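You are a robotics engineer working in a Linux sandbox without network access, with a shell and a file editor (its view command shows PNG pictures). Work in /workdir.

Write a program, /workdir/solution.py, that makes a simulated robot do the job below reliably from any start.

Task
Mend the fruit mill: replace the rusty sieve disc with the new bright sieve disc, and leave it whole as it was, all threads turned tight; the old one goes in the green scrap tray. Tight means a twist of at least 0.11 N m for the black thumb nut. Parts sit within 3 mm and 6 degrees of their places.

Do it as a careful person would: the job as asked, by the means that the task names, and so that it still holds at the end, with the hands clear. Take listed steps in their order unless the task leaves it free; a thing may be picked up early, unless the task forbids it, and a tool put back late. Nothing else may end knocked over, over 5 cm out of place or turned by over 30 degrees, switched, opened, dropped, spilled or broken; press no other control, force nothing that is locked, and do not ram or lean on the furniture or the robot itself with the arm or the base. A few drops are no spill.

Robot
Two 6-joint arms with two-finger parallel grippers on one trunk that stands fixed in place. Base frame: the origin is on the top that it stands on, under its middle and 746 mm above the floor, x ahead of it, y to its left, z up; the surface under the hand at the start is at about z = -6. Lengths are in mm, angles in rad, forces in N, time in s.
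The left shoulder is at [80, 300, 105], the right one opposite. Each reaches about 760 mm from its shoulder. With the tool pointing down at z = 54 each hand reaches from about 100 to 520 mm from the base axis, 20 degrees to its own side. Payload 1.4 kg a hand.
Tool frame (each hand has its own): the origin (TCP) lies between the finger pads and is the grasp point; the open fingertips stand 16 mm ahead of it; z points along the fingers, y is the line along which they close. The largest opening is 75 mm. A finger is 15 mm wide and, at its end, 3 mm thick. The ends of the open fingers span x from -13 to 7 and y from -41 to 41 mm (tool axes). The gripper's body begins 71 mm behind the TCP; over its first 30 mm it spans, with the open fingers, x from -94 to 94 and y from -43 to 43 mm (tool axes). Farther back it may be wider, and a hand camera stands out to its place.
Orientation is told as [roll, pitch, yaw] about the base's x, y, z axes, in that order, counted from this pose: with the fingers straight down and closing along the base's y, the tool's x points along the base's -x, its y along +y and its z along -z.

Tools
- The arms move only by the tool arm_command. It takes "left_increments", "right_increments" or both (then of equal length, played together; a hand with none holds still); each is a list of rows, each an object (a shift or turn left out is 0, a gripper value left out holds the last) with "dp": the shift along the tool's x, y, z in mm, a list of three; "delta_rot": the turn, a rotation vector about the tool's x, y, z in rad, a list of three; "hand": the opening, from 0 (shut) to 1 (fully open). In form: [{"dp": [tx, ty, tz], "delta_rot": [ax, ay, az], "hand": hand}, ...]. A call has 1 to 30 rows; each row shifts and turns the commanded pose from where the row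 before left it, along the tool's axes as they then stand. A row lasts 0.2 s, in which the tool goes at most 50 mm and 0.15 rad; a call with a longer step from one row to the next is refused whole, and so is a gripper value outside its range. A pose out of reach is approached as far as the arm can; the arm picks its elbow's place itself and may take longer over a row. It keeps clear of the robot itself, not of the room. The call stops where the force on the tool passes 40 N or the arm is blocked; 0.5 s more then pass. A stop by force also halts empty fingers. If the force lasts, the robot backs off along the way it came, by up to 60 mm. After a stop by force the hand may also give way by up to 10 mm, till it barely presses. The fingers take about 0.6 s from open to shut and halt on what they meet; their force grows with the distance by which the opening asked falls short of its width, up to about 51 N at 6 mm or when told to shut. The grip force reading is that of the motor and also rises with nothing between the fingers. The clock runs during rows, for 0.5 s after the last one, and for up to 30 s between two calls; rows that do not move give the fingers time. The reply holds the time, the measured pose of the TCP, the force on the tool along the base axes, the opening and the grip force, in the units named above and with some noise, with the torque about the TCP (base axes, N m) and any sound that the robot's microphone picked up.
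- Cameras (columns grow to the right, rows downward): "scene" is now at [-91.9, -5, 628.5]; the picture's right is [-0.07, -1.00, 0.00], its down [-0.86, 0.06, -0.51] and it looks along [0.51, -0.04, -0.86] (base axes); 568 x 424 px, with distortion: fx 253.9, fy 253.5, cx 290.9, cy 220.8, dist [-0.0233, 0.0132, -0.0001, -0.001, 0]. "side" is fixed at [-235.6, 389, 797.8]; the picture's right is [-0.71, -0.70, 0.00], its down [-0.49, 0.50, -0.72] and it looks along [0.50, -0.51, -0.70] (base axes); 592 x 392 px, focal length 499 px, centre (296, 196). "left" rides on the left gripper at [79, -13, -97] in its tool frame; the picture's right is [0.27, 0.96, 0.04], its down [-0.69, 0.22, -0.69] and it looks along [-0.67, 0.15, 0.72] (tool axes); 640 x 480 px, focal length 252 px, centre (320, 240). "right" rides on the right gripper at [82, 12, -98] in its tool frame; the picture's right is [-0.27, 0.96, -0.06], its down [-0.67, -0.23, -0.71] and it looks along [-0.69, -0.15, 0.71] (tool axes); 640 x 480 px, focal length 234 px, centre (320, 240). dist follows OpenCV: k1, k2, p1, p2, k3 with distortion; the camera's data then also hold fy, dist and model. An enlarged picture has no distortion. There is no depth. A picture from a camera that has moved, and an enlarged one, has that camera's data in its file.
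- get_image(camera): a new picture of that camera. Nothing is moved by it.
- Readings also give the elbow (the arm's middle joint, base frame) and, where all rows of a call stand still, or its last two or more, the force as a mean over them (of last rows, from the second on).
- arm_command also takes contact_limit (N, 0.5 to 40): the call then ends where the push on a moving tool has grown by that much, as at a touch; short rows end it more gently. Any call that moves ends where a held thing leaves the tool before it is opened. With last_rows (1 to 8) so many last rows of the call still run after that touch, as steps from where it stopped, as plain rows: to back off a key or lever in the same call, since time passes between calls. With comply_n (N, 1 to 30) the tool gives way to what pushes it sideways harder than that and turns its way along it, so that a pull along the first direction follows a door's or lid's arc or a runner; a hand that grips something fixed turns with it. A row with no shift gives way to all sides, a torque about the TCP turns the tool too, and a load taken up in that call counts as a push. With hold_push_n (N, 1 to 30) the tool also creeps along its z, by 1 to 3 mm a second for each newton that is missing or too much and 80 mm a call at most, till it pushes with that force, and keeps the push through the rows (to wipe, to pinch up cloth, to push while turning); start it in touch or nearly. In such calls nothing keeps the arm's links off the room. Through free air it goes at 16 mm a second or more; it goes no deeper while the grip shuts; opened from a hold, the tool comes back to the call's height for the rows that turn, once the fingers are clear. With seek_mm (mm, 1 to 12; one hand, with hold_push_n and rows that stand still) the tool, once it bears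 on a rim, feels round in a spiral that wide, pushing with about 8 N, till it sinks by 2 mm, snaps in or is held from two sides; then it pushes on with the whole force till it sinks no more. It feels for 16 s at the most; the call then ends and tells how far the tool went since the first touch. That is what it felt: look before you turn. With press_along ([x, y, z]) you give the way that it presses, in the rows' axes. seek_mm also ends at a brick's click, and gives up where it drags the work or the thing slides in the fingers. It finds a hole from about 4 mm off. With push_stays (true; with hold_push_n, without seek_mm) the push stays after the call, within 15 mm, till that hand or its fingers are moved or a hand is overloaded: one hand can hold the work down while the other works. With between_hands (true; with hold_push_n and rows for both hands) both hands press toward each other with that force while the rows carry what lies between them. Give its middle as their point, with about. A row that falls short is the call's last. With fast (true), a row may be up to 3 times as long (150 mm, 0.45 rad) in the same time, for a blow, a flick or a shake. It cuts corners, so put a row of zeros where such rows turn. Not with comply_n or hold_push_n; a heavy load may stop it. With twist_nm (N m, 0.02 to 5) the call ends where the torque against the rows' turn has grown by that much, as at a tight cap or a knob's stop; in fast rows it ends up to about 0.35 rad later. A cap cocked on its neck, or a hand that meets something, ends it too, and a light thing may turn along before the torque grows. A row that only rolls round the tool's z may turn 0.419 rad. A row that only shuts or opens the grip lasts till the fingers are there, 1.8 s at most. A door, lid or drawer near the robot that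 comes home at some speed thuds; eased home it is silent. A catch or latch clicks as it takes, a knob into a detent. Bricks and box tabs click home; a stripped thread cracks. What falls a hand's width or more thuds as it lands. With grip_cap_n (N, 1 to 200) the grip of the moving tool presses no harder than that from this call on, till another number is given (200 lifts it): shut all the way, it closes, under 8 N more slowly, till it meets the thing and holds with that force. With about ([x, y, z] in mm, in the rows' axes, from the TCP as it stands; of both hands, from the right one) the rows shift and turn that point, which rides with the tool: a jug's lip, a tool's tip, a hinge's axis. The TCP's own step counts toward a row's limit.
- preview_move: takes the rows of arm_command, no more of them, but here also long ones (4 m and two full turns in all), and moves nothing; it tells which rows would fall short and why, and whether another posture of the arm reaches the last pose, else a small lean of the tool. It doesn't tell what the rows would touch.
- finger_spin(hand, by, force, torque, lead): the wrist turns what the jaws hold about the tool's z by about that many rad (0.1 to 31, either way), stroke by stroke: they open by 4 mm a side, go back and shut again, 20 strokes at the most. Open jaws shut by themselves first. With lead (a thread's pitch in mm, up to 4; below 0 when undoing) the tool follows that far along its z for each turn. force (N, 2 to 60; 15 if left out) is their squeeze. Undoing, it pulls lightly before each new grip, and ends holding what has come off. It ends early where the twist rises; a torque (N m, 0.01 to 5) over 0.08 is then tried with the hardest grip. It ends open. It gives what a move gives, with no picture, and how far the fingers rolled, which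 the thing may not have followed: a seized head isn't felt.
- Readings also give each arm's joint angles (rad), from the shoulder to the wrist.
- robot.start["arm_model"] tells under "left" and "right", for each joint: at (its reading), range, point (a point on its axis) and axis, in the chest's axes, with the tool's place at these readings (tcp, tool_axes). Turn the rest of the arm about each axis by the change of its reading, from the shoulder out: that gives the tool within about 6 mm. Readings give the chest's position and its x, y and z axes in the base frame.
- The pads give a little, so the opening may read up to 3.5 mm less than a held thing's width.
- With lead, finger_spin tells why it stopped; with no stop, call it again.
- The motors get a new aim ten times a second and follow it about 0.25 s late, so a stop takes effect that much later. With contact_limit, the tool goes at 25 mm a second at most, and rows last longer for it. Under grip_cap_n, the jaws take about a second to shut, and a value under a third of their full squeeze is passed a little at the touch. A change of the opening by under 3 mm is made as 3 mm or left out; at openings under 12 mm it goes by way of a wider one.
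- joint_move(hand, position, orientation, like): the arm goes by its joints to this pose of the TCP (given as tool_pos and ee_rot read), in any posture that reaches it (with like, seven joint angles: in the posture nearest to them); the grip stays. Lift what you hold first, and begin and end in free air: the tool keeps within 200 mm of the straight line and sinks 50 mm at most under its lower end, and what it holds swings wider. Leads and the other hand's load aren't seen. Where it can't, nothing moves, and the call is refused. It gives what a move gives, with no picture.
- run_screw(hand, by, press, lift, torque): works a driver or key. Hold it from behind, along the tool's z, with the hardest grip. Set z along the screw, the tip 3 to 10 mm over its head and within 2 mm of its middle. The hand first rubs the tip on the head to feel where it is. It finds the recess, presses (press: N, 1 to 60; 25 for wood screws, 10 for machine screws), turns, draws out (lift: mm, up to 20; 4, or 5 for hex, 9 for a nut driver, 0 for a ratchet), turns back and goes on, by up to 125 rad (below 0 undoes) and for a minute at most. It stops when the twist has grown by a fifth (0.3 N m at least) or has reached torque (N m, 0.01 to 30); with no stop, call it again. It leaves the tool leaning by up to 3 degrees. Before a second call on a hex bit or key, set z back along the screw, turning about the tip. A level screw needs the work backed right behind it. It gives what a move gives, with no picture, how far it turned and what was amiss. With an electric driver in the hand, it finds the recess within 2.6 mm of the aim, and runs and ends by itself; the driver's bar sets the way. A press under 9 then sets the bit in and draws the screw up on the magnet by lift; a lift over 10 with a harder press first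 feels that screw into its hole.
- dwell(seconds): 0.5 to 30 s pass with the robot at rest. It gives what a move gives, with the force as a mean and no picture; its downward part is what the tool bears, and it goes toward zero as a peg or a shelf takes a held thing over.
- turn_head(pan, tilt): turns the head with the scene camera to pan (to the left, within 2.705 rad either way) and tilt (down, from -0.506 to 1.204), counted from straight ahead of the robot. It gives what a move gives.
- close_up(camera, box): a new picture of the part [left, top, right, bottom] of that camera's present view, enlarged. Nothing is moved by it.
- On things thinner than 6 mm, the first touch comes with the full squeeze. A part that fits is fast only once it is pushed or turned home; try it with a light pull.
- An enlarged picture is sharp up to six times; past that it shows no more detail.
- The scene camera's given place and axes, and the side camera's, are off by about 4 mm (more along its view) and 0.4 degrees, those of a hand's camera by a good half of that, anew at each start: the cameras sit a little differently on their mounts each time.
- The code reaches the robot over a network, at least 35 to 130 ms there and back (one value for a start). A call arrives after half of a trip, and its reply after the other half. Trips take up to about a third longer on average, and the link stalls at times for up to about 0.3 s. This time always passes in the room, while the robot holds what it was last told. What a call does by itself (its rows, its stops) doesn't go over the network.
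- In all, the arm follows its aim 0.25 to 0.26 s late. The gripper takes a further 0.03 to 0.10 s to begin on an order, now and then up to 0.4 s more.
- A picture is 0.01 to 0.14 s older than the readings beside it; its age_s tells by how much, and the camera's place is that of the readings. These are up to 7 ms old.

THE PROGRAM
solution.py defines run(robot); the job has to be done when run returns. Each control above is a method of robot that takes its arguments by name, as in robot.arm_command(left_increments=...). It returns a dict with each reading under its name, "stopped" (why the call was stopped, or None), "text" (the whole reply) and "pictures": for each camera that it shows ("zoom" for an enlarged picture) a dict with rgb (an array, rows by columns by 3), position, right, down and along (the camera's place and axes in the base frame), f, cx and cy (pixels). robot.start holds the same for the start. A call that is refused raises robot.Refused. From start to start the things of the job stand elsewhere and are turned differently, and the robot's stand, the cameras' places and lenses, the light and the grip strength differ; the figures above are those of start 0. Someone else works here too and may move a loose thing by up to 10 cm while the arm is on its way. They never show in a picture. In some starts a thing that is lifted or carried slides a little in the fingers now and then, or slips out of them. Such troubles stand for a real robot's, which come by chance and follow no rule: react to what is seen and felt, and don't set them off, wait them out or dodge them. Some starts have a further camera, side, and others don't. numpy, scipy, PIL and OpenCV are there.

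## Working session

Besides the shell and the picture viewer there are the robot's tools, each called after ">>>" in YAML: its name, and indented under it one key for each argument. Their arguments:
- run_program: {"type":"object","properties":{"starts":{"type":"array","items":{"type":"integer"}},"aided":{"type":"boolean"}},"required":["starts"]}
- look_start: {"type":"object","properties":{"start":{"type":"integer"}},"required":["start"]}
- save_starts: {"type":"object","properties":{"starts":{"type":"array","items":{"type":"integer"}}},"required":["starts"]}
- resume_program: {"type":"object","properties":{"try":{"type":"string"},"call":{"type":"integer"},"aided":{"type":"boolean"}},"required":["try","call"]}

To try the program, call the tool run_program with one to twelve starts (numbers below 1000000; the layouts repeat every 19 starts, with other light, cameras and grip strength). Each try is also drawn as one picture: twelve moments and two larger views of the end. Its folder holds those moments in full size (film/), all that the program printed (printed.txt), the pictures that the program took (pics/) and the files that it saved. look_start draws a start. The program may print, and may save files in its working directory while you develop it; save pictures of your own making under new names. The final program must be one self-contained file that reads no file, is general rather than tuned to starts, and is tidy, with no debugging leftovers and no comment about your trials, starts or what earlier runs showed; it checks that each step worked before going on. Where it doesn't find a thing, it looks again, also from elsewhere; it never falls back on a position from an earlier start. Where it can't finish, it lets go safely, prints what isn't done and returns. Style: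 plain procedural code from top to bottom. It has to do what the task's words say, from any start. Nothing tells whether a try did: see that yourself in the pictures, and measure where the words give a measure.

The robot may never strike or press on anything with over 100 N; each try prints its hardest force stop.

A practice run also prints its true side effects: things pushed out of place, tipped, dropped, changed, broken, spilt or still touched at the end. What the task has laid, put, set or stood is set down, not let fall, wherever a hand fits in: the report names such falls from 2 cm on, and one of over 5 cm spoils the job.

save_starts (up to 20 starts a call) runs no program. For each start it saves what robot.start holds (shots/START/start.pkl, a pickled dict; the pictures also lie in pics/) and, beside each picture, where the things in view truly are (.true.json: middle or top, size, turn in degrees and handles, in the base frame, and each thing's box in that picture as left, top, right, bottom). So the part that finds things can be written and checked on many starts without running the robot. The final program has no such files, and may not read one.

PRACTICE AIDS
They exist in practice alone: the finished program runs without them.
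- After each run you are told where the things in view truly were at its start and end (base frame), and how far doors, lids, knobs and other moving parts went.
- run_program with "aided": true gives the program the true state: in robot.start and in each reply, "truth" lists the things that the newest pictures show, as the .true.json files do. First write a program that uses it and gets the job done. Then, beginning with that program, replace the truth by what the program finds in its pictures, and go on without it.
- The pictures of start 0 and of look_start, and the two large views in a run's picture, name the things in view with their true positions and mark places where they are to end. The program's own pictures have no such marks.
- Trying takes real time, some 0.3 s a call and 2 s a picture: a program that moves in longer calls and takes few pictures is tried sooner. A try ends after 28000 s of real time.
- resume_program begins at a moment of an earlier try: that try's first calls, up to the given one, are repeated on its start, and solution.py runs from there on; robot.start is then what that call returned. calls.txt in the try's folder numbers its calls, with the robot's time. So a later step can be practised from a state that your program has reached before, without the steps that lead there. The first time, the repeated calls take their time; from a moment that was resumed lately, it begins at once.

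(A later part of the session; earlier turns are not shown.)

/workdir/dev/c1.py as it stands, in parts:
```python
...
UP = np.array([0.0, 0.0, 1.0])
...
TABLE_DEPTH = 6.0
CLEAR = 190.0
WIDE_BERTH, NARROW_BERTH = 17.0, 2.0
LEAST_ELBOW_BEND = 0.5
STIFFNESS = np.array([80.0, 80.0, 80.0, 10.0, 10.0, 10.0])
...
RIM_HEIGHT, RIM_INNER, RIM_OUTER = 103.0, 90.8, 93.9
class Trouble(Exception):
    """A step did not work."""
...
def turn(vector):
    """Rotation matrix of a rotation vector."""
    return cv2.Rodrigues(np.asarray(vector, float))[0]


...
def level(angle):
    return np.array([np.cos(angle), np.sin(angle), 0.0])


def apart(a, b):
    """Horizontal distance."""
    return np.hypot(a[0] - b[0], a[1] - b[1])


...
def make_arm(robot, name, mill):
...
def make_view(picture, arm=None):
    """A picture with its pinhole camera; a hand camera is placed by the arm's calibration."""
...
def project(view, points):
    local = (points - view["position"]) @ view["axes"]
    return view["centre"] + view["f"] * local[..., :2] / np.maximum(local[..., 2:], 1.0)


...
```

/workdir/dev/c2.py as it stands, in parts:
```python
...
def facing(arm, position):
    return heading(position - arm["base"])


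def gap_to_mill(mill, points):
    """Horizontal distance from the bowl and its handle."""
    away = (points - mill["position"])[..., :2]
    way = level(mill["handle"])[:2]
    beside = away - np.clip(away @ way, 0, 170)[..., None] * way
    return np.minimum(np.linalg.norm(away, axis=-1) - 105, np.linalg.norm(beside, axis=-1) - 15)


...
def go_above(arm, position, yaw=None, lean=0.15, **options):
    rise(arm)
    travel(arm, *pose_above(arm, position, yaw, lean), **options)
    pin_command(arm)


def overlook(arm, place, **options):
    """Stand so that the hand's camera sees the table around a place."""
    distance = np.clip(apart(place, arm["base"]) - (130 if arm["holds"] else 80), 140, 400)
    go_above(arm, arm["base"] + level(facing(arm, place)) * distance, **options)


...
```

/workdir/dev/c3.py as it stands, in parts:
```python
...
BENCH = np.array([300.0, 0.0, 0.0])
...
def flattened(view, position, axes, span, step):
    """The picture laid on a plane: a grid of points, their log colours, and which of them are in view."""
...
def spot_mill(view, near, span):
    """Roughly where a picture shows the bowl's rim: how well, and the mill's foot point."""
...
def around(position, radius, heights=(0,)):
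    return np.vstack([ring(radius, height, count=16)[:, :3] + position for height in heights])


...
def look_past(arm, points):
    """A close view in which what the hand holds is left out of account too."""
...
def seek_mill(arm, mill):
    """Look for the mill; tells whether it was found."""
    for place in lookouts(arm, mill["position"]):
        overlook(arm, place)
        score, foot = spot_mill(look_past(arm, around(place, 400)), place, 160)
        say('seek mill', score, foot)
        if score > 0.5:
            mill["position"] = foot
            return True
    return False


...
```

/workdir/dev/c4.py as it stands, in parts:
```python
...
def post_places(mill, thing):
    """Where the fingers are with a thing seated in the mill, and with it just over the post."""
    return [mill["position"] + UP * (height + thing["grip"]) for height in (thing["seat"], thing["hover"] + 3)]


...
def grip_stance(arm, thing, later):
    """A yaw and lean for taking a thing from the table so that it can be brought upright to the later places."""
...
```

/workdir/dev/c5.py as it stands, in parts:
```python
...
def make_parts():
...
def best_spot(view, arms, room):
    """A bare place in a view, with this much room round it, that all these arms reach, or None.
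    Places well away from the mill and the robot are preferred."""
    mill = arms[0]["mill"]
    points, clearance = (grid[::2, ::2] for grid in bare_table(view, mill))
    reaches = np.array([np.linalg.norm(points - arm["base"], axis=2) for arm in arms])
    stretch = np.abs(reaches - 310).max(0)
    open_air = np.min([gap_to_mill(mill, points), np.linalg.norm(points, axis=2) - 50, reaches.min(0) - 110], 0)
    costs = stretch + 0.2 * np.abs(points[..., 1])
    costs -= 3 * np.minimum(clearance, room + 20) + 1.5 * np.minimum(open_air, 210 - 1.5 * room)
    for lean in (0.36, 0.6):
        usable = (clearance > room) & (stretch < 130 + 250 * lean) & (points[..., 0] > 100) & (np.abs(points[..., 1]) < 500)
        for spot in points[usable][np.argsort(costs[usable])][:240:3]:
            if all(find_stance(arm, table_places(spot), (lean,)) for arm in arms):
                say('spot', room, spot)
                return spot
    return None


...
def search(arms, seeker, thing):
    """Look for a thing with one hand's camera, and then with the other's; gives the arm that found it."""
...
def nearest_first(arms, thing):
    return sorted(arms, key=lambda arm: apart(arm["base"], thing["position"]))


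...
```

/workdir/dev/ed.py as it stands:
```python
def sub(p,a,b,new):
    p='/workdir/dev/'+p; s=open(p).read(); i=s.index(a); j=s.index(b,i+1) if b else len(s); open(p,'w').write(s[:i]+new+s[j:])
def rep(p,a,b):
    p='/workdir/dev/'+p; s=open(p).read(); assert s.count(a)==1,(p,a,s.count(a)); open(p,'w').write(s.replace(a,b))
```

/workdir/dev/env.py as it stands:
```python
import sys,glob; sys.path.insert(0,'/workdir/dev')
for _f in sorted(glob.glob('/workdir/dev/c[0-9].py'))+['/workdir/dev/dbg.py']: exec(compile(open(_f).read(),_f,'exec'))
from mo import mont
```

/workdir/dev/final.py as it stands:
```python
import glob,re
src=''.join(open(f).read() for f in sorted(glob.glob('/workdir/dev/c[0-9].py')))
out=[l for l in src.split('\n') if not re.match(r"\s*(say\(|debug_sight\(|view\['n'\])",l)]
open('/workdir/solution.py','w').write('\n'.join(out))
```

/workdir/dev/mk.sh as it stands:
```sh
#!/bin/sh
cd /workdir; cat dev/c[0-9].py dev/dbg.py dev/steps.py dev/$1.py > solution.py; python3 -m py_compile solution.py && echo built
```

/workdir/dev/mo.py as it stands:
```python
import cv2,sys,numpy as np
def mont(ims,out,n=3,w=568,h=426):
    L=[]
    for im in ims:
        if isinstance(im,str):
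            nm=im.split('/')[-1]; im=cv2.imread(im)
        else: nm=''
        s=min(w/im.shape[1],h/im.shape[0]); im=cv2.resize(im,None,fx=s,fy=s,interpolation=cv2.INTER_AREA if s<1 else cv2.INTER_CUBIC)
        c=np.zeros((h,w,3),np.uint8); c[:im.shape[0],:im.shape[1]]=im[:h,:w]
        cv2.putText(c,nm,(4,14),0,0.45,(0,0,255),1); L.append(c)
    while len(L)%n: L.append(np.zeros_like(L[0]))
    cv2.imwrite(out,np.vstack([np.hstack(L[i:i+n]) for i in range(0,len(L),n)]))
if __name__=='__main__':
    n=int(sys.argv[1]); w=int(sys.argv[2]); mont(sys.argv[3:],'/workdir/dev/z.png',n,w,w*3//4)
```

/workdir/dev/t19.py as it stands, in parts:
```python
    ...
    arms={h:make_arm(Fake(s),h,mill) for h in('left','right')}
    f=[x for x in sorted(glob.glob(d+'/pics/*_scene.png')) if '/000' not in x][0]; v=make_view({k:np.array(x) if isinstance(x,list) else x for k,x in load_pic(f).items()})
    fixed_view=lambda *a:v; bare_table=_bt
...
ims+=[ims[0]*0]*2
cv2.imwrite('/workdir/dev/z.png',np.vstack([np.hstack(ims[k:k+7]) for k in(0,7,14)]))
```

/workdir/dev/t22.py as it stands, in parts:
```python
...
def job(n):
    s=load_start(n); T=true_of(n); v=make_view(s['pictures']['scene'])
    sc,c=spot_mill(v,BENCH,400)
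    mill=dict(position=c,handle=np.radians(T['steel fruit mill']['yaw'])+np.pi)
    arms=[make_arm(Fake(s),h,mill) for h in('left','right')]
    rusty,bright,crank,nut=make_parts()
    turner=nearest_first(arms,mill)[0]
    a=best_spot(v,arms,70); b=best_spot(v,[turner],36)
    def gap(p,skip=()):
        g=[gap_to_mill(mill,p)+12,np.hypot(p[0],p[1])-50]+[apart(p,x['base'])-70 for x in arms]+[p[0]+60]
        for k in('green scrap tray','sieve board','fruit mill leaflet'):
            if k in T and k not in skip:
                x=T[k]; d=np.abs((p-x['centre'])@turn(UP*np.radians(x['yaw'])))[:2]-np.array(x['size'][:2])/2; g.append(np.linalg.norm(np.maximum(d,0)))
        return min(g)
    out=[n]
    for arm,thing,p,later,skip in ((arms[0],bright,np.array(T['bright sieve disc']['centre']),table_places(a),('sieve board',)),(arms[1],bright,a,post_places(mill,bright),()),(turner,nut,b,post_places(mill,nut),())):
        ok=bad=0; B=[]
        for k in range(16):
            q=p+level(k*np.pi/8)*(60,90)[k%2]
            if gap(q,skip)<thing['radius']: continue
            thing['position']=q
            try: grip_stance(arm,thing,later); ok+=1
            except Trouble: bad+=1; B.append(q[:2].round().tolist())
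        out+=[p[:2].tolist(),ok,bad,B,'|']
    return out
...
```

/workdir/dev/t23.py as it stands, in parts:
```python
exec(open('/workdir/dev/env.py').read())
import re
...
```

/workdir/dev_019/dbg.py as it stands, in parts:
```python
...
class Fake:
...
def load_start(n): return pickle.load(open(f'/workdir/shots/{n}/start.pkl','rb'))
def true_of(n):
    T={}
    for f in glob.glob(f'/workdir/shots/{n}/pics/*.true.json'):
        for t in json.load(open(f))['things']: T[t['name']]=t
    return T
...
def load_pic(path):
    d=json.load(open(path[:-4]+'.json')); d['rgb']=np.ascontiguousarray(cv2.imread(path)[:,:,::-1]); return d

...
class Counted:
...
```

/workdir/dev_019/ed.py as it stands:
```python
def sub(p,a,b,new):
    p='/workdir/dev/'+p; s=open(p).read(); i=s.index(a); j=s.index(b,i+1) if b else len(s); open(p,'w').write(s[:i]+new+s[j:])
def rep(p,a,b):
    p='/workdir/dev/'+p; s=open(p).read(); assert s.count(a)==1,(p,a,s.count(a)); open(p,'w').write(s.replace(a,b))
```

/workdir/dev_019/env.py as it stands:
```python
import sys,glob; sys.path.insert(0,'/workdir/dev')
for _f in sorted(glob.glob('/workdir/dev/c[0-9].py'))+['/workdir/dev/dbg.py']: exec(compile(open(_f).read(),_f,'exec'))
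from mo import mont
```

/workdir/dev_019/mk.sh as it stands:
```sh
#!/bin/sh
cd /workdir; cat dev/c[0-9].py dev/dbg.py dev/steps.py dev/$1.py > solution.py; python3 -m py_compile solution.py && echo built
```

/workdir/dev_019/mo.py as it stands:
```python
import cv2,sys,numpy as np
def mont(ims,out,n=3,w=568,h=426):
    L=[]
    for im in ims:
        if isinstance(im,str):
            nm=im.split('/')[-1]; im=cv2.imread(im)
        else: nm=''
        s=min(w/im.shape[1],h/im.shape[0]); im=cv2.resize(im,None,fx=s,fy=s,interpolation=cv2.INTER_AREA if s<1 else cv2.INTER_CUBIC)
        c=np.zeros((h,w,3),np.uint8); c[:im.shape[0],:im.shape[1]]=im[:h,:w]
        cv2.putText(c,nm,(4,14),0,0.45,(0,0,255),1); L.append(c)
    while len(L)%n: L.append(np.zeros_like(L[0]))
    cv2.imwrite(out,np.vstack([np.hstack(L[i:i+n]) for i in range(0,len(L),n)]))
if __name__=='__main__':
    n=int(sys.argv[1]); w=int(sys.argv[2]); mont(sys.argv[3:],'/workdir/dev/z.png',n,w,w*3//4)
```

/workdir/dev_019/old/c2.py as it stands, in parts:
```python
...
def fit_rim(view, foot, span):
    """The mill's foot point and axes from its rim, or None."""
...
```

```bash
cd /workdir && cut -c1-420 runs/026_start10/out.txt | grep -v survey | tail -20; for s in 13 17; do echo; grep -E "^(seek mill|spot|tray|==|RETRY)" runs/026_start$s/out.txt | tr '\n' ';'; done; tail -12 runs/026_start10/calls.txt | cut -c1-160
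```

```text
mill 0.20639524 [162. 312.   0.]
seek mill 0.5726135 [308.   2.   0.]
== learn_arm 7 13.7
fingers [2.47 0.56 2.92] 0.9534883720930233
calibrated [-0.02 -0.22 -0.15 -1.34 -0.3  -0.44] [-4.14  6.91 -0.74] 0.48 1.15
== learn_arm 24 40.6
fingers [3.02 1.16 1.72] 0.9767441860465116
calibrated [ 0.04 -0.   -0.01  2.16  1.67 -2.6 ] [ 9.38 17.79 -2.59] 0.48 1.48
bearings [-105. -105.] [('steel', [315.0, 32.0, 58.0], -106.0, 0), ('crank', [300.0, -21.0, 83.0], -106.0, 1)]
tray 0.0033353155 [ 196. -588.   14.]
tray 2.6645354e-16 [-296. -472.   14.]
tray 2.6645354e-16 [-276. -416.   14.]
STOP stopped in row 8 (right hand): the arm was blocked (forearm on something outside); the commanded pose is now the measured one ["right joints allow a turn about the tool's z of: [0.0, 0.0]", 'the right forearm leant on something, up to 40 N', 'hardest press of base, trunk or arm so far: 38 N', 'stopped in row 8 (right hand): the arm was blocked (forearm on something outside); the commanded pose is now the measure
== put_away 48 72.4
== put_away 52 77.1
== end 56 80.8

seek mill 0.36025906 [250. -42.   0.];seek mill 0.40577835 [263.9  -37.91   0.  ];seek mill 0.3212766 [253.02  38.9    0.  ];seek mill 0.49331903 [258.35 -32.49   0.  ];seek mill 0.3247194 [236.87  27.31   0.  ];seek mill 0.33137646 [525.18 -32.16   0.  ];seek mill 0.22600779 [310.  322.2   0. ];seek mill 0.22974026 [516.  344.2   0. ];seek mill 0.23545724 [ 51.02 675.5    0.  ];seek mill 0.21140595 [507.18 496.56   0.  ];seek mill 0.24423867 [ -7.13 693.09   0.  ];seek mill 0.21542087 [363.9  594.31   0.  ];seek mill 0.25004622 [ 54.35 742.89   0.  ];seek mill 0.45643303 [258.  -6.   0.];seek mill 0.44716573 [265.9   -3.69   0.  ];seek mill 0.38204354 [ 247.02 -268.5     0.  ];seek mill 0.5258035 [252.35   0.89   0.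  ];== learn_arm 56 72.6;== learn_arm 73 100.9;tray 0.006457001 [724. 640.  14.];tray 2.6645354e-16 [-276.  332.   14.];tray 2.6645354e-16 [236. 240.  14.];tray 2.6645354e-16 [-12. 532.  14.];tray 3.5527137e-16 [244. 100.  14.];tray 2.6645354e-16 [  4. 332.  14.];tray 4.440892e-16 [-236.  260.   14.];tray 1.3322677e-16 [600. 552.  14.];tray 0.22530779 [ 312. -280.   14.];tray 2.6645354e-16 [-304.  560.   14.];tray 0.3573514 [ 304. -264.   14.];tray 0.50035596 [ 300. -272.   14.];tray 0.59759146 [ 312. -284.   14.];tray 0.7739693 [ 308. -272.   14.];spot 60 [ 180. -160.    0.];== move_to_spot 138 204.0;spot 26 [396. 224.   0.];== take_nut_off 175 279.4;== lift_crank 288 534.5;== scrap 306 573.6;tray 0.8574299 [ 300. -268.   14.];== put_disc_in 346 647.0;== put_crank_back 388 727.5;== put_nut_back 414 779.1;== end 599 1176.7;
seek mill 0.48436564 [302.  32.   0.];seek mill 0.56409204 [313.9   34.09   0.  ];== learn_arm 10 15.5;== learn_arm 28 43.6;tray 0.0027933521 [112. 588.  14.];tray 1.7763569e-16 [696. 536.  14.];tray 1.3322677e-16 [616. 408.  14.];tray 1.110223e-16 [680. 540.  14.];tray 2.220446e-16 [-304.  552.   14.];tray 3.5527137e-16 [-108.  528.   14.];tray 3.5527137e-16 [244. 220.  14.];tray 3.5527137e-16 [-12. 296.  14.];tray 0.887689 [ 312. -268.   14.];spot 60 [148. -96.   0.];== move_to_spot 78 115.7;spot 26 [564. 160.   0.];== take_nut_off 116 192.8;== lift_crank 245 500.5;== scrap 265 541.5;tray 0.8742499 [ 320. -280.   14.];== put_disc_in 304 613.5;== put_crank_back 345 688.8;== put_nut_back 375 748.1;== end 529 1084.6;44 69.4 s arm_command
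45 70.2 s joint_move
46 70.3 s close_up
47 72.4 s arm_command
48 73.4 s arm_command
49 74.2 s arm_command
50 75.2 s arm_command
51 77.1 s arm_command
52 77.9 s arm_command
53 78.7 s arm_command
54 79.8 s arm_command
55 80.8 s arm_command
```

View /workdir/runs/026_start10/film.png

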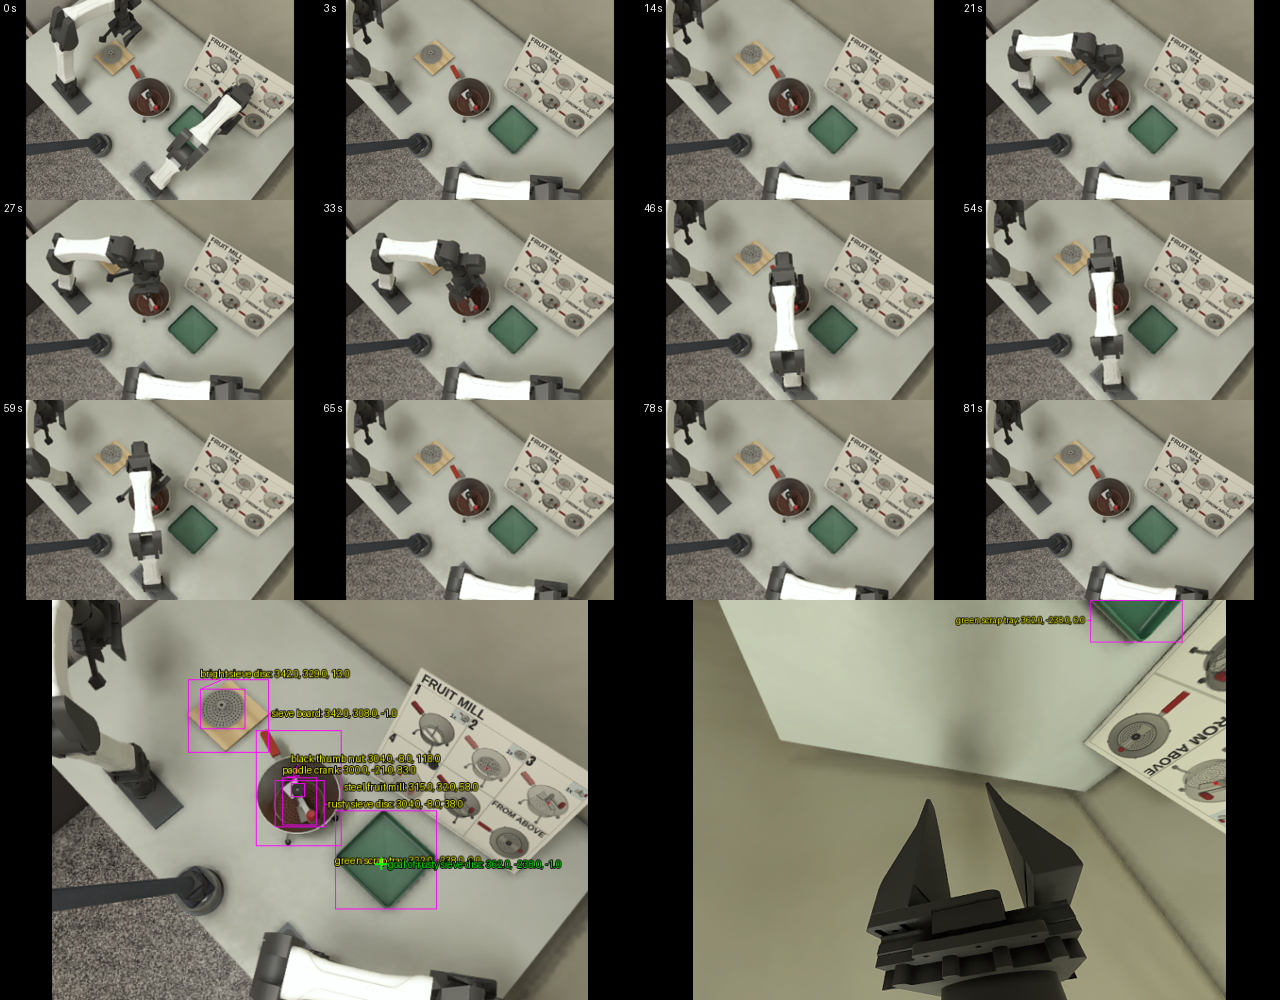

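```bash
cd /workdir && grep STOP runs/026_start10/out.txt | cut -c400-900; cat > dev/t24.py <<'E'
exec(open('/workdir/dev/env.py').read())
ims=[]
for n in list(range(19))+[29]:
    s=load_start(n); v=make_view(s['pictures']['scene'])
    ax=np.array([[0,-1,0],[-1,0,0],[0,0,-1.]]).T
    p,c,vis=flattened(v,BENCH,ax,900,5.0)
    im=((np.exp(c)-10)*vis[...,None]).clip(0,255).astype(np.uint8)[60:280,:,::-1].copy()
    for y in(-700,-600,-500,500,600,700): cv2.line(im,(int((900-y)/5),100),(int((900-y)/5),140),(0,0,255),1)
    cv2.putText(im,str(n),(2,14),0,0.5,(0,255,255))
    ims.append(im)
cv2.imwrite('dev/z.png',np.vstack([np.hstack(ims[i:i+4]) for i in range(0,20,4)]))
E
python3 dev/t24.py
```

```text
se is now the measured one'] t72.4 p[ 125.72 -541.33  209.71] lag[ -15 -355  398  -78    0  -10] F[0.0, 0.5, -1.7] T[-0.01, 0.04, -0.01] w75.0 g0.2
```

View /workdir/dev/z.png

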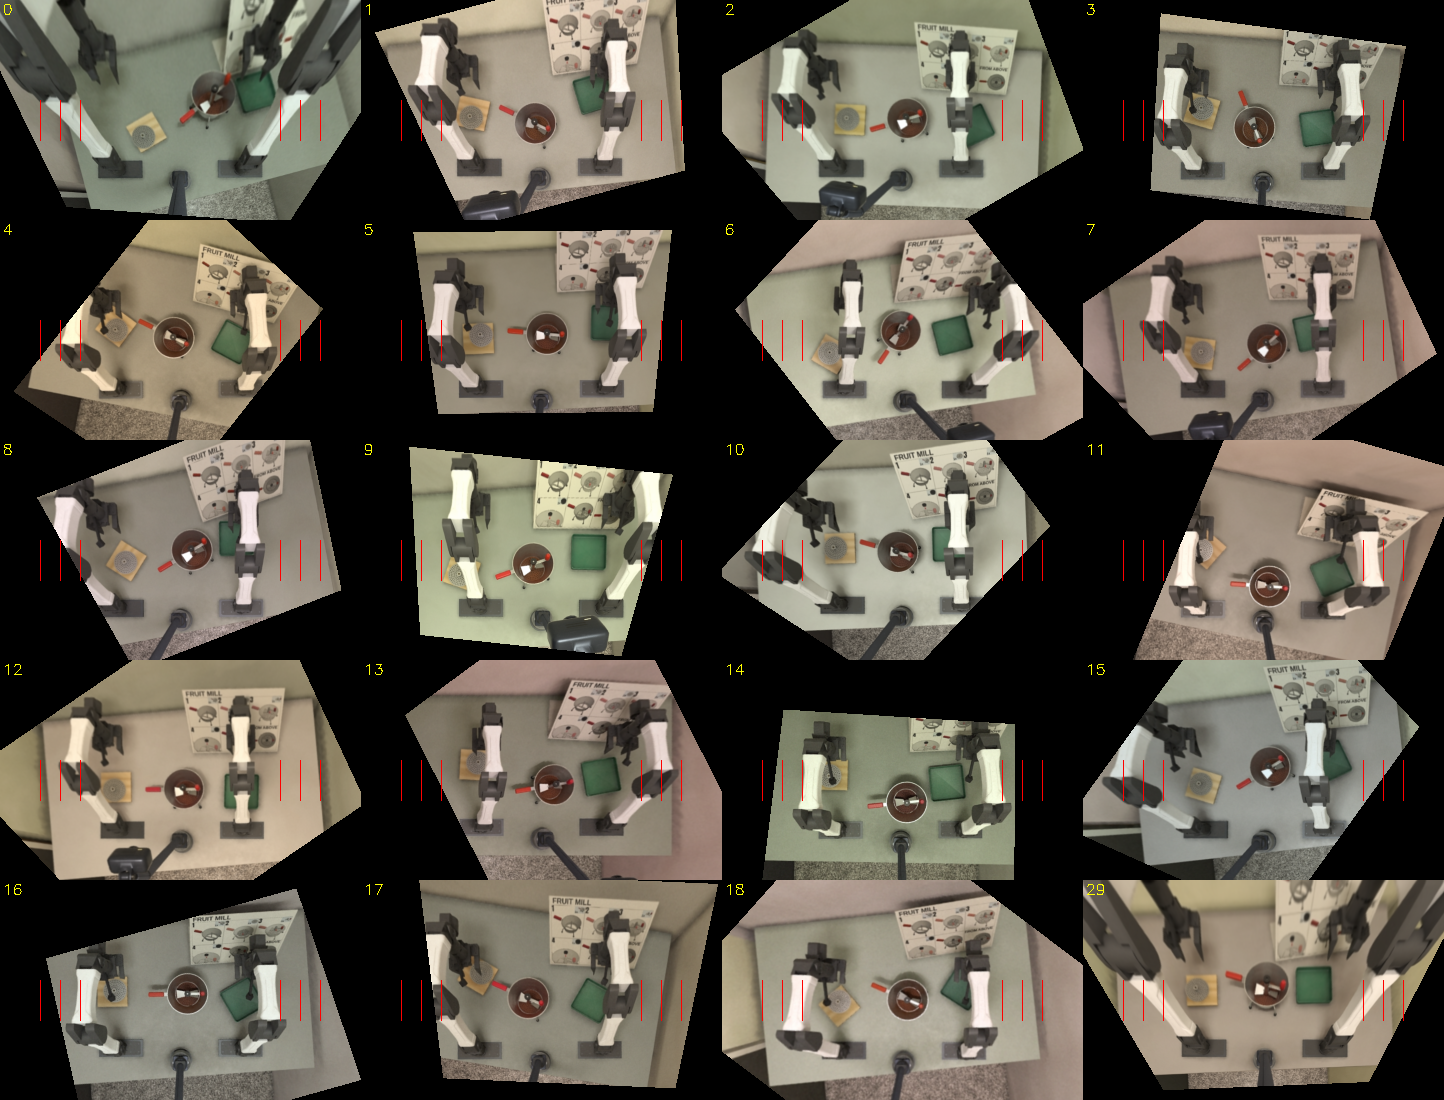

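```bash
cd /workdir && python3 - <<'E'
exec(open('/workdir/dev/ed.py').read())
rep('c1.py',"CLEAR = 190.0\n","CLEAR = 190.0\nSIDE_ROOM = 470.0\n")
rep('c2.py','''    """Stand so that the hand's camera sees the table around a place."""
    distance = np.clip(apart(place, arm["base"]) - (130 if arm["holds"] else 80), 140, 400)
    go_above(arm, arm["base"] + level(facing(arm, place)) * distance, **options)
''','''    """Stand so that the hand's camera sees the table around a place, without going out toward the walls."""
    distance = np.clip(apart(place, arm["base"]) - (130 if arm["holds"] else 80), 140, 400)
    go_above(arm, np.clip(arm["base"] + level(facing(arm, place)) * distance, -SIDE_ROOM, SIDE_ROOM), **options)
''')
rep('c5.py','''    open_air = np.min([gap_to_mill(mill, points), np.linalg.norm(points, axis=2) - 50, reaches.min(0) - 110], 0)
    costs = stretch + 0.2 * np.abs(points[..., 1])
    costs -= 3 * np.minimum(clearance, room + 20) + 1.5 * np.minimum(open_air, 210 - 1.5 * room)
''','''    inboard = SIDE_ROOM - np.abs(points[..., 1])
    open_air = np.min([gap_to_mill(mill, points), np.linalg.norm(points, axis=2) - 50, reaches.min(0) - 110, inboard + 90], 0)
    costs = stretch - 0.2 * inboard - 3 * np.minimum(clearance, room + 20) - 1.5 * np.minimum(open_air, 210 - 1.5 * room)
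''')
rep('c5.py',"(np.abs(points[..., 1]) < 500)","(inboard > 0)")
rep('c5.py',"Places well away from the mill and the robot are preferred.","Places well away from the mill, the robot and the table's sides are preferred.")
E
ls runs/026_start13/pics | head -44 | tr '\n' ' '; cat > dev/t25.py <<'E'
exec(open('/workdir/dev/env.py').read())
import re
for n,k in((13,17),(17,2),(10,1)):
    s=load_start(n); T=true_of(n); mill=dict(position=BENCH,handle=0)
    L=[l for l in open(f'/workdir/runs/026_start{n}/out.txt') if l.startswith('seek mill')]
    F=[f for f in sorted(glob.glob(f'/workdir/runs/026_start{n}/pics/*.png')) if 'zoom' in f][:k]
    print(T['black thumb nut']['centre'])
    for l,f in zip(L,F):
        d=load_pic(f)
        for key in('position','right','down','along'): d[key]=np.array(d[key])
        v=make_view(d); foot=np.array(re.search(r'\[(.*)\]',l).group(1).split(),float)
        seen=fit_rim(v,foot+UP*RIM_HEIGHT,0.15,0.1)
        print(l.strip(),v['n'],seen and seen[0])
E
python3 dev/t25.py
```

```text
000_left.json 000_left.png 000_right.json 000_right.png 000_scene.json 000_scene.png 000_side.json 000_side.png 003_scene.json 003_scene.png 007_zoom.json 007_zoom.png 010_zoom.json 010_zoom.png 014_zoom.json 014_zoom.png 017_zoom.json 017_zoom.png 021_zoom.json 021_zoom.png 024_zoom.json 024_zoom.png 028_zoom.json 028_zoom.png 031_zoom.json 031_zoom.png 035_zoom.json 035_zoom.png 038_zoom.json 038_zoom.png 042_zoom.json 042_zoom.png 045_zoom.json 045_zoom.png 049_zoom.json 049_zoom.png 054_zoom.json 054_zoom.png 057_zoom.json 057_zoom.png 061_zoom.json 061_zoom.png 064_zoom.json 064_zoom.png [254.0, -27.0, 121.0]
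seek mill 0.36025906 [250. -42.   0.] (167, 120) [253.04 -34.49 114.06]
seek mill 0.40577835 [263.9  -37.91   0.  ] (178, 120) [254.45 -33.54 112.75]
seek mill 0.3212766 [253.02  38.9    0.  ] (54, 120) None
seek mill 0.49331903 [258.35 -32.49   0.  ] (153, 120) [248.22 -34.98 115.12]
seek mill 0.3247194 [236.87  27.31   0.  ] (45, 120) None
seek mill 0.33137646 [525.18 -32.16   0.  ] (55, 120) None
seek mill 0.22600779 [310.  322.2   0. ] (34, 120) None
seek mill 0.22974026 [516.  344.2   0. ] (33, 120) None
seek mill 0.23545724 [ 51.02 675.5    0.  ] (23, 75) None
seek mill 0.21140595 [507.18 496.56   0.  ] (52, 120) None
seek mill 0.24423867 [ -7.13 693.09   0.  ] (33, 120) None
seek mill 0.21542087 [363.9  594.31   0.  ] (21, 120) None
seek mill 0.25004622 [ 54.35 742.89   0.  ] (27, 120) None
seek mill 0.45643303 [258.  -6.   0.] (147, 120) [254.47  -5.66 112.1 ]
seek mill 0.44716573 [265.9   -3.69   0.  ] (129, 111) [256.96  -7.96 110.  ]
seek mill 0.38204354 [ 247.02 -268.5     0.  ] (38, 120) None
seek mill 0.5258035 [252.35   0.89   0.  ] (130, 120) [247.72   2.02 111.16]
[292.0, 42.0, 119.0]
seek mill 0.48436564 [302.  32.   0.] (132, 120) [298.41  31.54 110.18]
seek mill 0.56409204 [313.9   34.09   0.  ] (147, 120) [300.69  33.81 109.2 ]
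[304.0, -8.0, 118.0]
seek mill 0.5726135 [308.   2.   0.] (154, 120) [308.14   1.21 101.78]
```

```bash
cd /workdir && python3 - <<'E'
exec(open('/workdir/dev/ed.py').read())
rep('c3.py','''        score, foot = spot_mill(look_past(arm, around(place, 400)), place, 160)
        say('seek mill', score, foot)
        if score > 0.5:
''','''        view = look_past(arm, around(place, 400))
        foot = spot_mill(view, place, 160)[1]
        say('seek mill', foot)
        if fit_rim(view, foot + UP * RIM_HEIGHT, 0.15, 0.1) is not None:
''')
E
cat > dev/t26.py <<'E'
exec(open('/workdir/dev/env.py').read())
import re
say=lambda *a:None
ims=[]
for d in sorted(glob.glob('/workdir/runs/02[15]_*'),key=lambda d:int(d.split('start')[1])%19)[:-1]:
    n=int(d.split('start')[1])%19
    s=load_start(n); T=true_of(n)
    f=sorted(glob.glob(d+'/pics/*_scene.png'))[1]; p=load_pic(f)
    for key in('position','right','down','along'): p[key]=np.array(p[key])
    v=make_view(p); sc,c=spot_mill(v,BENCH,400)
    mill=dict(position=c,handle=np.radians(T['steel fruit mill']['yaw'])+np.pi)
    arms=[make_arm(Fake(s),h,mill) for h in('left','right')]
    a=best_spot(v,arms,70); b=best_spot(v,nearest_first(arms,mill)[:1],36); e=best_spot(v,arms[1:],70)
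    ax=np.array([[0,-1,0],[-1,0,0],[0,0,-1.]]).T
    p,c,vis=flattened(v,BENCH,ax,720,4.0)
    im=((np.exp(c)-10)*vis[...,None]).clip(0,255).astype(np.uint8)[70:270,:,::-1].copy()
    for q,r,col in((a,58,(0,0,255)),(b,14,(255,0,0)),(e,58,(0,255,255))):
        if q is not None: cv2.circle(im,(int((720-q[1])/4),int((1020-q[0])/4)-70),r//4,col,1)
    cv2.putText(im,str(n),(2,14),0,0.5,(0,255,255))
    ims.append(im); print(n,a,b,e,end='; ')
cv2.imwrite('dev/z.png',np.vstack([np.hstack(ims[i:i+4]) for i in range(0,20,4)]))
E
python3 dev/t26.py
```

```text
0 [148.   0.   0.] [140.   0.   0.] [148.   0.   0.]; 1 [468.  16.   0.] [460. 256.   0.] [ 220. -192.    0.]; 2 [132.  88.   0.] [ 380. -240.    0.] [132.  80.   0.]; 3 [ 124. -104.    0.] [332. 456.   0.] [ 124. -104.    0.]; 3 [132. -96.   0.] [116. -72.   0.] [132. -96.   0.]; 4 [140. -88.   0.] [140.   0.   0.] [148. -88.   0.]; 5 [140.  88.   0.] [132.   0.   0.] [132.  96.   0.]; 6 [140. -72.   0.] [372. 304.   0.] [140. -72.   0.]; 7 [444.  48.   0.] [ 348. -416.    0.] [ 396. -432.    0.]; 7 [452.  48.   0.] [ 356. -408.    0.] [ 412. -424.    0.]; 8 [148.  16.   0.] [140.   0.   0.] [148.  16.   0.]; 9 [124. -96.   0.] [372. 280.   0.] [ 340. -432.    0.]; 10 [140.  96.   0.] [ 356. -400.    0.] [140.  96.   0.]; 11 [388.   0.   0.] [ 348. -192.    0.] [412. -72.   0.]; 12 [108. 104.   0.] [ 388. -400.    0.] [108. 104.   0.]; 13 [132.  96.   0.] [ 332. -448.    0.] [132.  96.   0.]; 14 [412.  56.   0.] [ 356. -392.    0.] [ 364. -408.    0.]; 15 [172.   0.   0.] [156.   0.   0.] [172.   0.   0.]; 16 [148.  80.   0.] [140.   0.   0.] [148.  80.   0.]; 17 [132. -88.   0.] [124.  -8.   0.] [132. -88.   0.]; 
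```

View /workdir/dev/z.png

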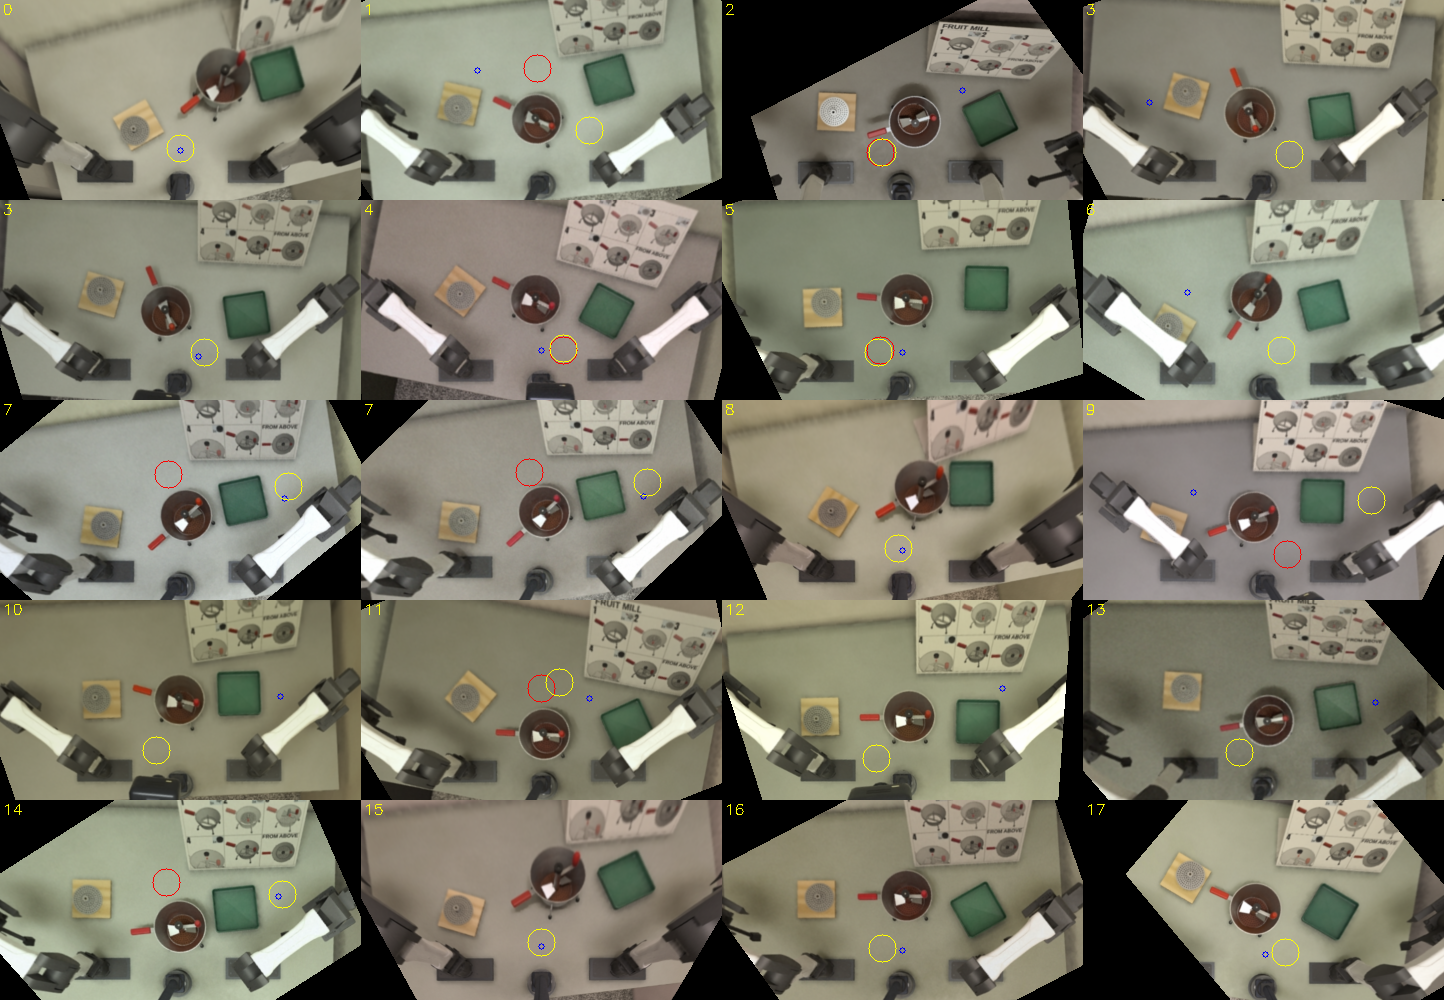

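```bash
cd /workdir && cat > dev/t26.py <<'E'
exec(open('/workdir/dev/env.py').read())
import re
say=lambda *a:None
ims=[]
for d in sorted(glob.glob('/workdir/runs/02[15]_*'),key=lambda d:int(d.split('start')[1])%19):
    n=int(d.split('start')[1])%19
    s=load_start(n); T=true_of(n)
    f=sorted(glob.glob(d+'/pics/*_scene.png'))[1]; p=load_pic(f)
    for key in('position','right','down','along'): p[key]=np.array(p[key])
    v=make_view(p); sc,c=spot_mill(v,BENCH,400)
    mill=dict(position=c,handle=np.radians(T['steel fruit mill']['yaw'])+np.pi)
    arms=[make_arm(Fake(s),h,mill) for h in('left','right')]
    a=best_spot(v,arms,70)
    cv2.fillConvexPoly(v['image'],cv2.convexHull(project(v,around(a,58)).astype(np.int32)),(0,0,255))
    turner=nearest_first(arms,mill)[0]; b=best_spot(v,[turner],36); nut=make_parts()[3]
    def gap(p):
        g=[gap_to_mill(mill,p)+12,np.hypot(p[0],p[1])-50]+[apart(p,x['base'])-70 for x in arms]+[p[0]+60]
        for k in('green scrap tray','sieve board','fruit mill leaflet'):
            if k in T:
                x=T[k]; d=np.abs((p-x['centre'])@turn(UP*np.radians(x['yaw'])))[:2]-np.array(x['size'][:2])/2; g.append(np.linalg.norm(np.maximum(d,0)))
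        return min(g)
    ok=0;B=[]
    for k in range(16):
        q=b+level(k*np.pi/8)*(60,90)[k%2]
        if gap(q)<26: continue
        nut['position']=q
        try: grip_stance(turner,nut,post_places(mill,nut)); assert q[1]>-530; ok+=1
        except (Trouble,AssertionError): B.append(q[:2].round().tolist())
    print(n,turner['name'],a[:2],b[:2],ok,B)
E
python3 dev/t26.py
```

```text
0 right [148.   0.] [ 284. -416.] 11 []
1 left [468.  16.] [460. 256.] 11 []
2 right [132.  88.] [ 380. -240.] 7 [[346.0, -157.0]]
3 left [ 124. -104.] [332. 456.] 12 []
3 left [132. -96.] [500. 264.] 11 []
4 left [140. -88.] [132.  40.] 11 [[174.0, -2.0]]
5 right [140.  88.] [124. -32.] 11 [[184.0, -32.0]]
6 left [140. -72.] [372. 304.] 11 []
7 right [444.  48.] [ 348. -416.] 13 []
7 right [452.  48.] [ 356. -408.] 11 []
8 right [148.  16.] [ 348. -424.] 11 []
9 left [124. -96.] [372. 280.] 15 []
10 right [140.  96.] [ 356. -400.] 13 []
11 right [388.   0.] [ 348. -192.] 10 []
12 right [108. 104.] [ 388. -400.] 6 []
13 right [132.  96.] [ 332. -448.] 10 [[298.0, -531.0], [366.0, -531.0]]
14 right [412.  56.] [ 356. -392.] 11 []
15 right [172.   0.] [132. 120.] 16 []
16 right [148.  80.] [132. -48.] 12 [[192.0, -48.0], [215.0, -82.0]]
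17 left [132. -88.] [332. 408.] 12 []
18 right [132.  80.] [124. -48.] 12 [[184.0, -48.0]]
```

```bash
cd /workdir && cat > dev/e15.py <<'E'
_run=run
def put_on_post(arm,y=None): raise Trouble("injected")
def run(robot):
    robot=Counted(robot); _run(robot); say('== end',robot.n,robot.last['time'])
E
dev/mk.sh e15
```

```text
built
```

>>> run_program:
  starts: [15,18]
  aided: true

```text
start 15: the program ran to its end; ended at 628 s after 307 calls; force stops 0; side effects: none; picture: runs/027_start15/film.png
truly, at the start (base frame, mm): steel fruit mill middle [329.0, -20.0, 53.0], turned -58.0 degrees; bright sieve disc middle [288.0, 321.0, 8.0], turned -95.0 degrees; paddle crank middle [358.0, -67.0, 79.0], turned -58.0 degrees; black thumb nut middle [351.0, -56.0, 113.0], turned 155.0 degrees; rusty sieve disc middle [351.0, -56.0, 33.0], turned -58.0 degrees; scrap top [398.0, -328.0, -6.0], turned -65.0 degrees; green scrap tray middle [398.0, -328.0, 1.0], turned -65.0 degrees; sieve board middle [280.0, 311.0, -5.0], turned -107.0 degrees; fruit mill leaflet middle [663.0, -298.0, 123.0], turned -85.0 degrees
truly, at the end (base frame, mm): steel fruit mill middle [329.0, -20.0, 53.0], turned -58.0 degrees; bright sieve disc middle [170.0, -1.0, -1.0], turned 163.0 degrees; paddle crank middle [379.0, 119.0, 6.0], turned -41.0 degrees; black thumb nut middle [129.0, 118.0, -3.0], turned 18.0 degrees; rusty sieve disc middle [398.0, -329.0, 3.0], turned -105.0 degrees; scrap top [398.0, -328.0, -6.0], turned -65.0 degrees; sieve board middle [280.0, 311.0, -5.0], turned -107.0 degrees; green scrap tray middle [398.0, -328.0, 1.0], turned -65.0 degrees
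Trouble: injected.
Trouble: injected.
Trouble: injected.
Trouble: injected.
Trouble: injected.
Trouble: injected.
Giving up: six tries have failed. Not done: bright disc into the mill, crank back on, nut back on and tight.

start 18: the program ran to its end; ended at 727 s after 352 calls; force stops 0; side effects: none; picture: runs/027_start18/film.png
truly, at the start (base frame, mm): steel fruit mill middle [331.0, 10.0, 59.0], turned -113.0 degrees; bright sieve disc middle [303.0, 320.0, 14.0], turned 0.0 degrees; paddle crank middle [310.0, -41.0, 85.0], turned -113.0 degrees; black thumb nut middle [315.0, -29.0, 117.0], turned -113.0 degrees; rusty sieve disc middle [315.0, -29.0, 39.0], turned -113.0 degrees; scrap top [372.0, -292.0, 0.0], turned -122.0 degrees; green scrap tray middle [372.0, -292.0, 7.0], turned -122.0 degrees; sieve board middle [280.0, 320.0, 1.0], turned -49.0 degrees; fruit mill leaflet middle [639.0, -212.0, 129.0], turned -81.0 degrees
truly, at the end (base frame, mm): steel fruit mill middle [331.0, 10.0, 59.0], turned -113.0 degrees; bright sieve disc middle [146.0, 95.0, 5.0], turned -69.0 degrees; paddle crank middle [446.0, 212.0, 12.0], turned -28.0 degrees; black thumb nut middle [132.0, -26.0, 3.0], turned -109.0 degrees; rusty sieve disc middle [374.0, -293.0, 9.0], turned -158.0 degrees; scrap top [372.0, -292.0, 0.0], turned -122.0 degrees; sieve board middle [280.0, 320.0, 1.0], turned -49.0 degrees; green scrap tray middle [372.0, -292.0, 7.0], turned -122.0 degrees
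Trouble: the left arm was stopped: stopped in row 8 (left hand): the held thing left the tool; the commanded pose is now the measured one.
Trouble: injected.
Trouble: injected.
Trouble: injected.
Trouble: injected.
Trouble: injected.
Trouble: injected.
Giving up: six tries have failed. Not done: bright disc into the mill, crank back on, nut back on and tight.
```

```bash
cd /workdir && grep -n -B10 -A22 'STOP' runs/027_start18/out.txt | cut -c1-260
```

```text
24-spot 70 [140.  88.   0.]
25-   sight#40 bright disc span115 (129, 138, 0) (([-38.87,  11.18,   5.42]), ([ 0.2,  0.3, -0. ]))
26-== move_to_spot 40 57.5
27-   sight#43 bright disc span115 (129, 136, 0) (([-0.28,  1.22,  5.26]), ([ 0.1,  0.4, -0. ]))
28-   sight#47 bright disc span40 (129, 135, 0) (([ 1.73, -0.33,  0.86]), ([ 0.1, -0.2, -0. ]))
29-   settled 0 [ 0.9  -0.03  2.07] [ 0. -4.  3. -5.  1.  1.] -7
30-   sight#50 bright disc span12 (121, 126, 0) (([ 0.09, -0.83, -0.13]), ([-0.1, -0. ,  0. ]))
31-   settled 0 [-0.13 -0.01 -0.47] [ 1. -4.  2. -4.  1.  2.] -3
32-   sight#53 bright disc span5 (105, 109, 0) (([ 0.48, -0.21, -0.11]), ([ 0., -0., -0.]))
33-  shut bright disc t77.1 p[292.76 311.35  21.05] lag[ 0 -7  4 -5  1  2] F[3.1, 0.7, 0.4] T[0.0, 0.07, 0.0] w19.8 g53.8
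34:STOP stopped in row 8 (left hand): the held thing left the tool; the commanded pose is now the measured one ["left joints allow a turn about the tool's z of: [2.618, -1.745]", 'stopped in row 8 (left hand): the held thing left the tool; the commanded pose i
35-RETRY the left arm was stopped: stopped in row 8 (left hand): the held thing left the tool; the commanded pose is now the measured one [('nut', [315.0, -29.0, 117.0], -113.0, 0), ('crank', [310.0, -41.0, 85.0], -113.0, 1), ('rusty', [315.0, -29.0, 39.0], -1
36-   sight#63 bright disc span115 (129, 134, 0) (([-0.39,  1.75,  5.29]), ([0.1, 0.4, 0. ]))
37-   sight#67 bright disc span40 (129, 135, 0) (([ 1.89, -0.31,  0.57]), ([ 0.1, -0.2, -0. ]))
38-   settled 0 [ 1.4  -0.32  1.53] [-0. -4.  0. -1.  1.  0.] -5
39-   sight#70 bright disc span12 (118, 124, 0) (([ 0.19, -0.33,  0.14]), ([-0.,  0.,  0.]))
40-   settled 0 [-0.32  0.13 -0.22] [ 0. -4. -0. -1.  1.  1.] -1
41-   sight#73 bright disc span5 (103, 108, 0) (([ 0.3 ,  0.25, -0.07]), ([-0., -0.,  0.]))
42-  shut bright disc t106.2 p[294.58 311.94  21.39] lag[-2 -5  1 -4  1  0] F[0.2, 0.8, 0.4] T[-0.03, 0.02, -0.02] w19.8 g53.6
43-   sight#79 bright disc span10 (103, 113, 0) (([-0.26,  0.5 ,  0.12]), ([ 0.1, -0.2,  0. ]))
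44-   held [1.04 0.11 7.86] 0.201 -0.005
45-   settled 0 [0.46 0.16 0.04] [ 0. -4. -3. -0. -1. -0.] 5
46-   down 6.0 [-0.13  0.07  1.45]
47-   down 12.0 [ 0.2  -0.49  2.09]
48-   down 18.0 [-0.72  0.27  1.15]
49-   down 24.0 [-0.51 -0.88  3.88]
50-   down 30.0 [ 0.06 -0.85  9.58]
51-  set down bright disc [139.68  87.06  -0.01]
52-   sight#90 bright disc span8 (127, 138, 0) (([-0.11,  0.34,  0.08]), ([0.8, 0.4, 0. ]))
53-spot 36 [124. -32.   0.]
54-== take_nut_off 93 145.3
55-strokes 0.18 3.0
56-   mill (143, 86) [-0.13  0.24 -0.02]
```

```bash
cd /workdir && python3 - <<'E'
exec(open('/workdir/dev/env.py').read())
import os,collections
c=collections.Counter()
for n in os.listdir('shots'):
    T=true_of(n)
    c[tuple((k[:6],T[k].get('tilt')) for k in sorted(T) if 'disc' in k)]+=1
print(c); print(true_of(3)['bright sieve disc']); print(json.load(open(glob.glob('shots/3/pics/*scene.true.json')[0])).keys())
E
python3 dev/final.py; awk 'length>120' solution.py | wc -l; cat dev/lint.py
```

```text
Counter({(('bright', 0), ('rusty ', 0)): 99})
{'name': 'bright sieve disc', 'centre': [367.0, 302.0, 15.0], 'size': [116.0, 116.0, 18.0], 'yaw': -173.0, 'tilt': 0, 'foot_top_z': [6.0, 24.0], 'box': [252, 15, 399, 181]}
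dict_keys(['time_s', 'things'])
16
import ast,sys,builtins,symtable
src=open(sys.argv[1]).read(); top=symtable.symtable(src,'x','exec'); G={s.get_name() for s in top.get_symbols() if s.is_assigned() or s.is_imported() or s.is_namespace()}
used=set(s.get_name() for s in top.get_symbols() if s.is_referenced())
def walk(t):
    free=set()
    for c in t.get_children(): free|=walk(c)
    for s in t.get_symbols():
        n=s.get_name()
        if s.is_global() and s.is_referenced():
            used.add(n)
            if n not in G and not hasattr(builtins,n): print('undefined',n,'in',t.get_name())
        elif t is not top and s.is_local() and not s.is_referenced() and n not in free and n not in('_','.0') and len(sys.argv)>2: print('unused local',n,'in',t.get_name())
    return free|{s.get_name() for s in t.get_symbols() if s.is_free()}
walk(top)
if len(sys.argv)>2: print('unused',G-used)
```

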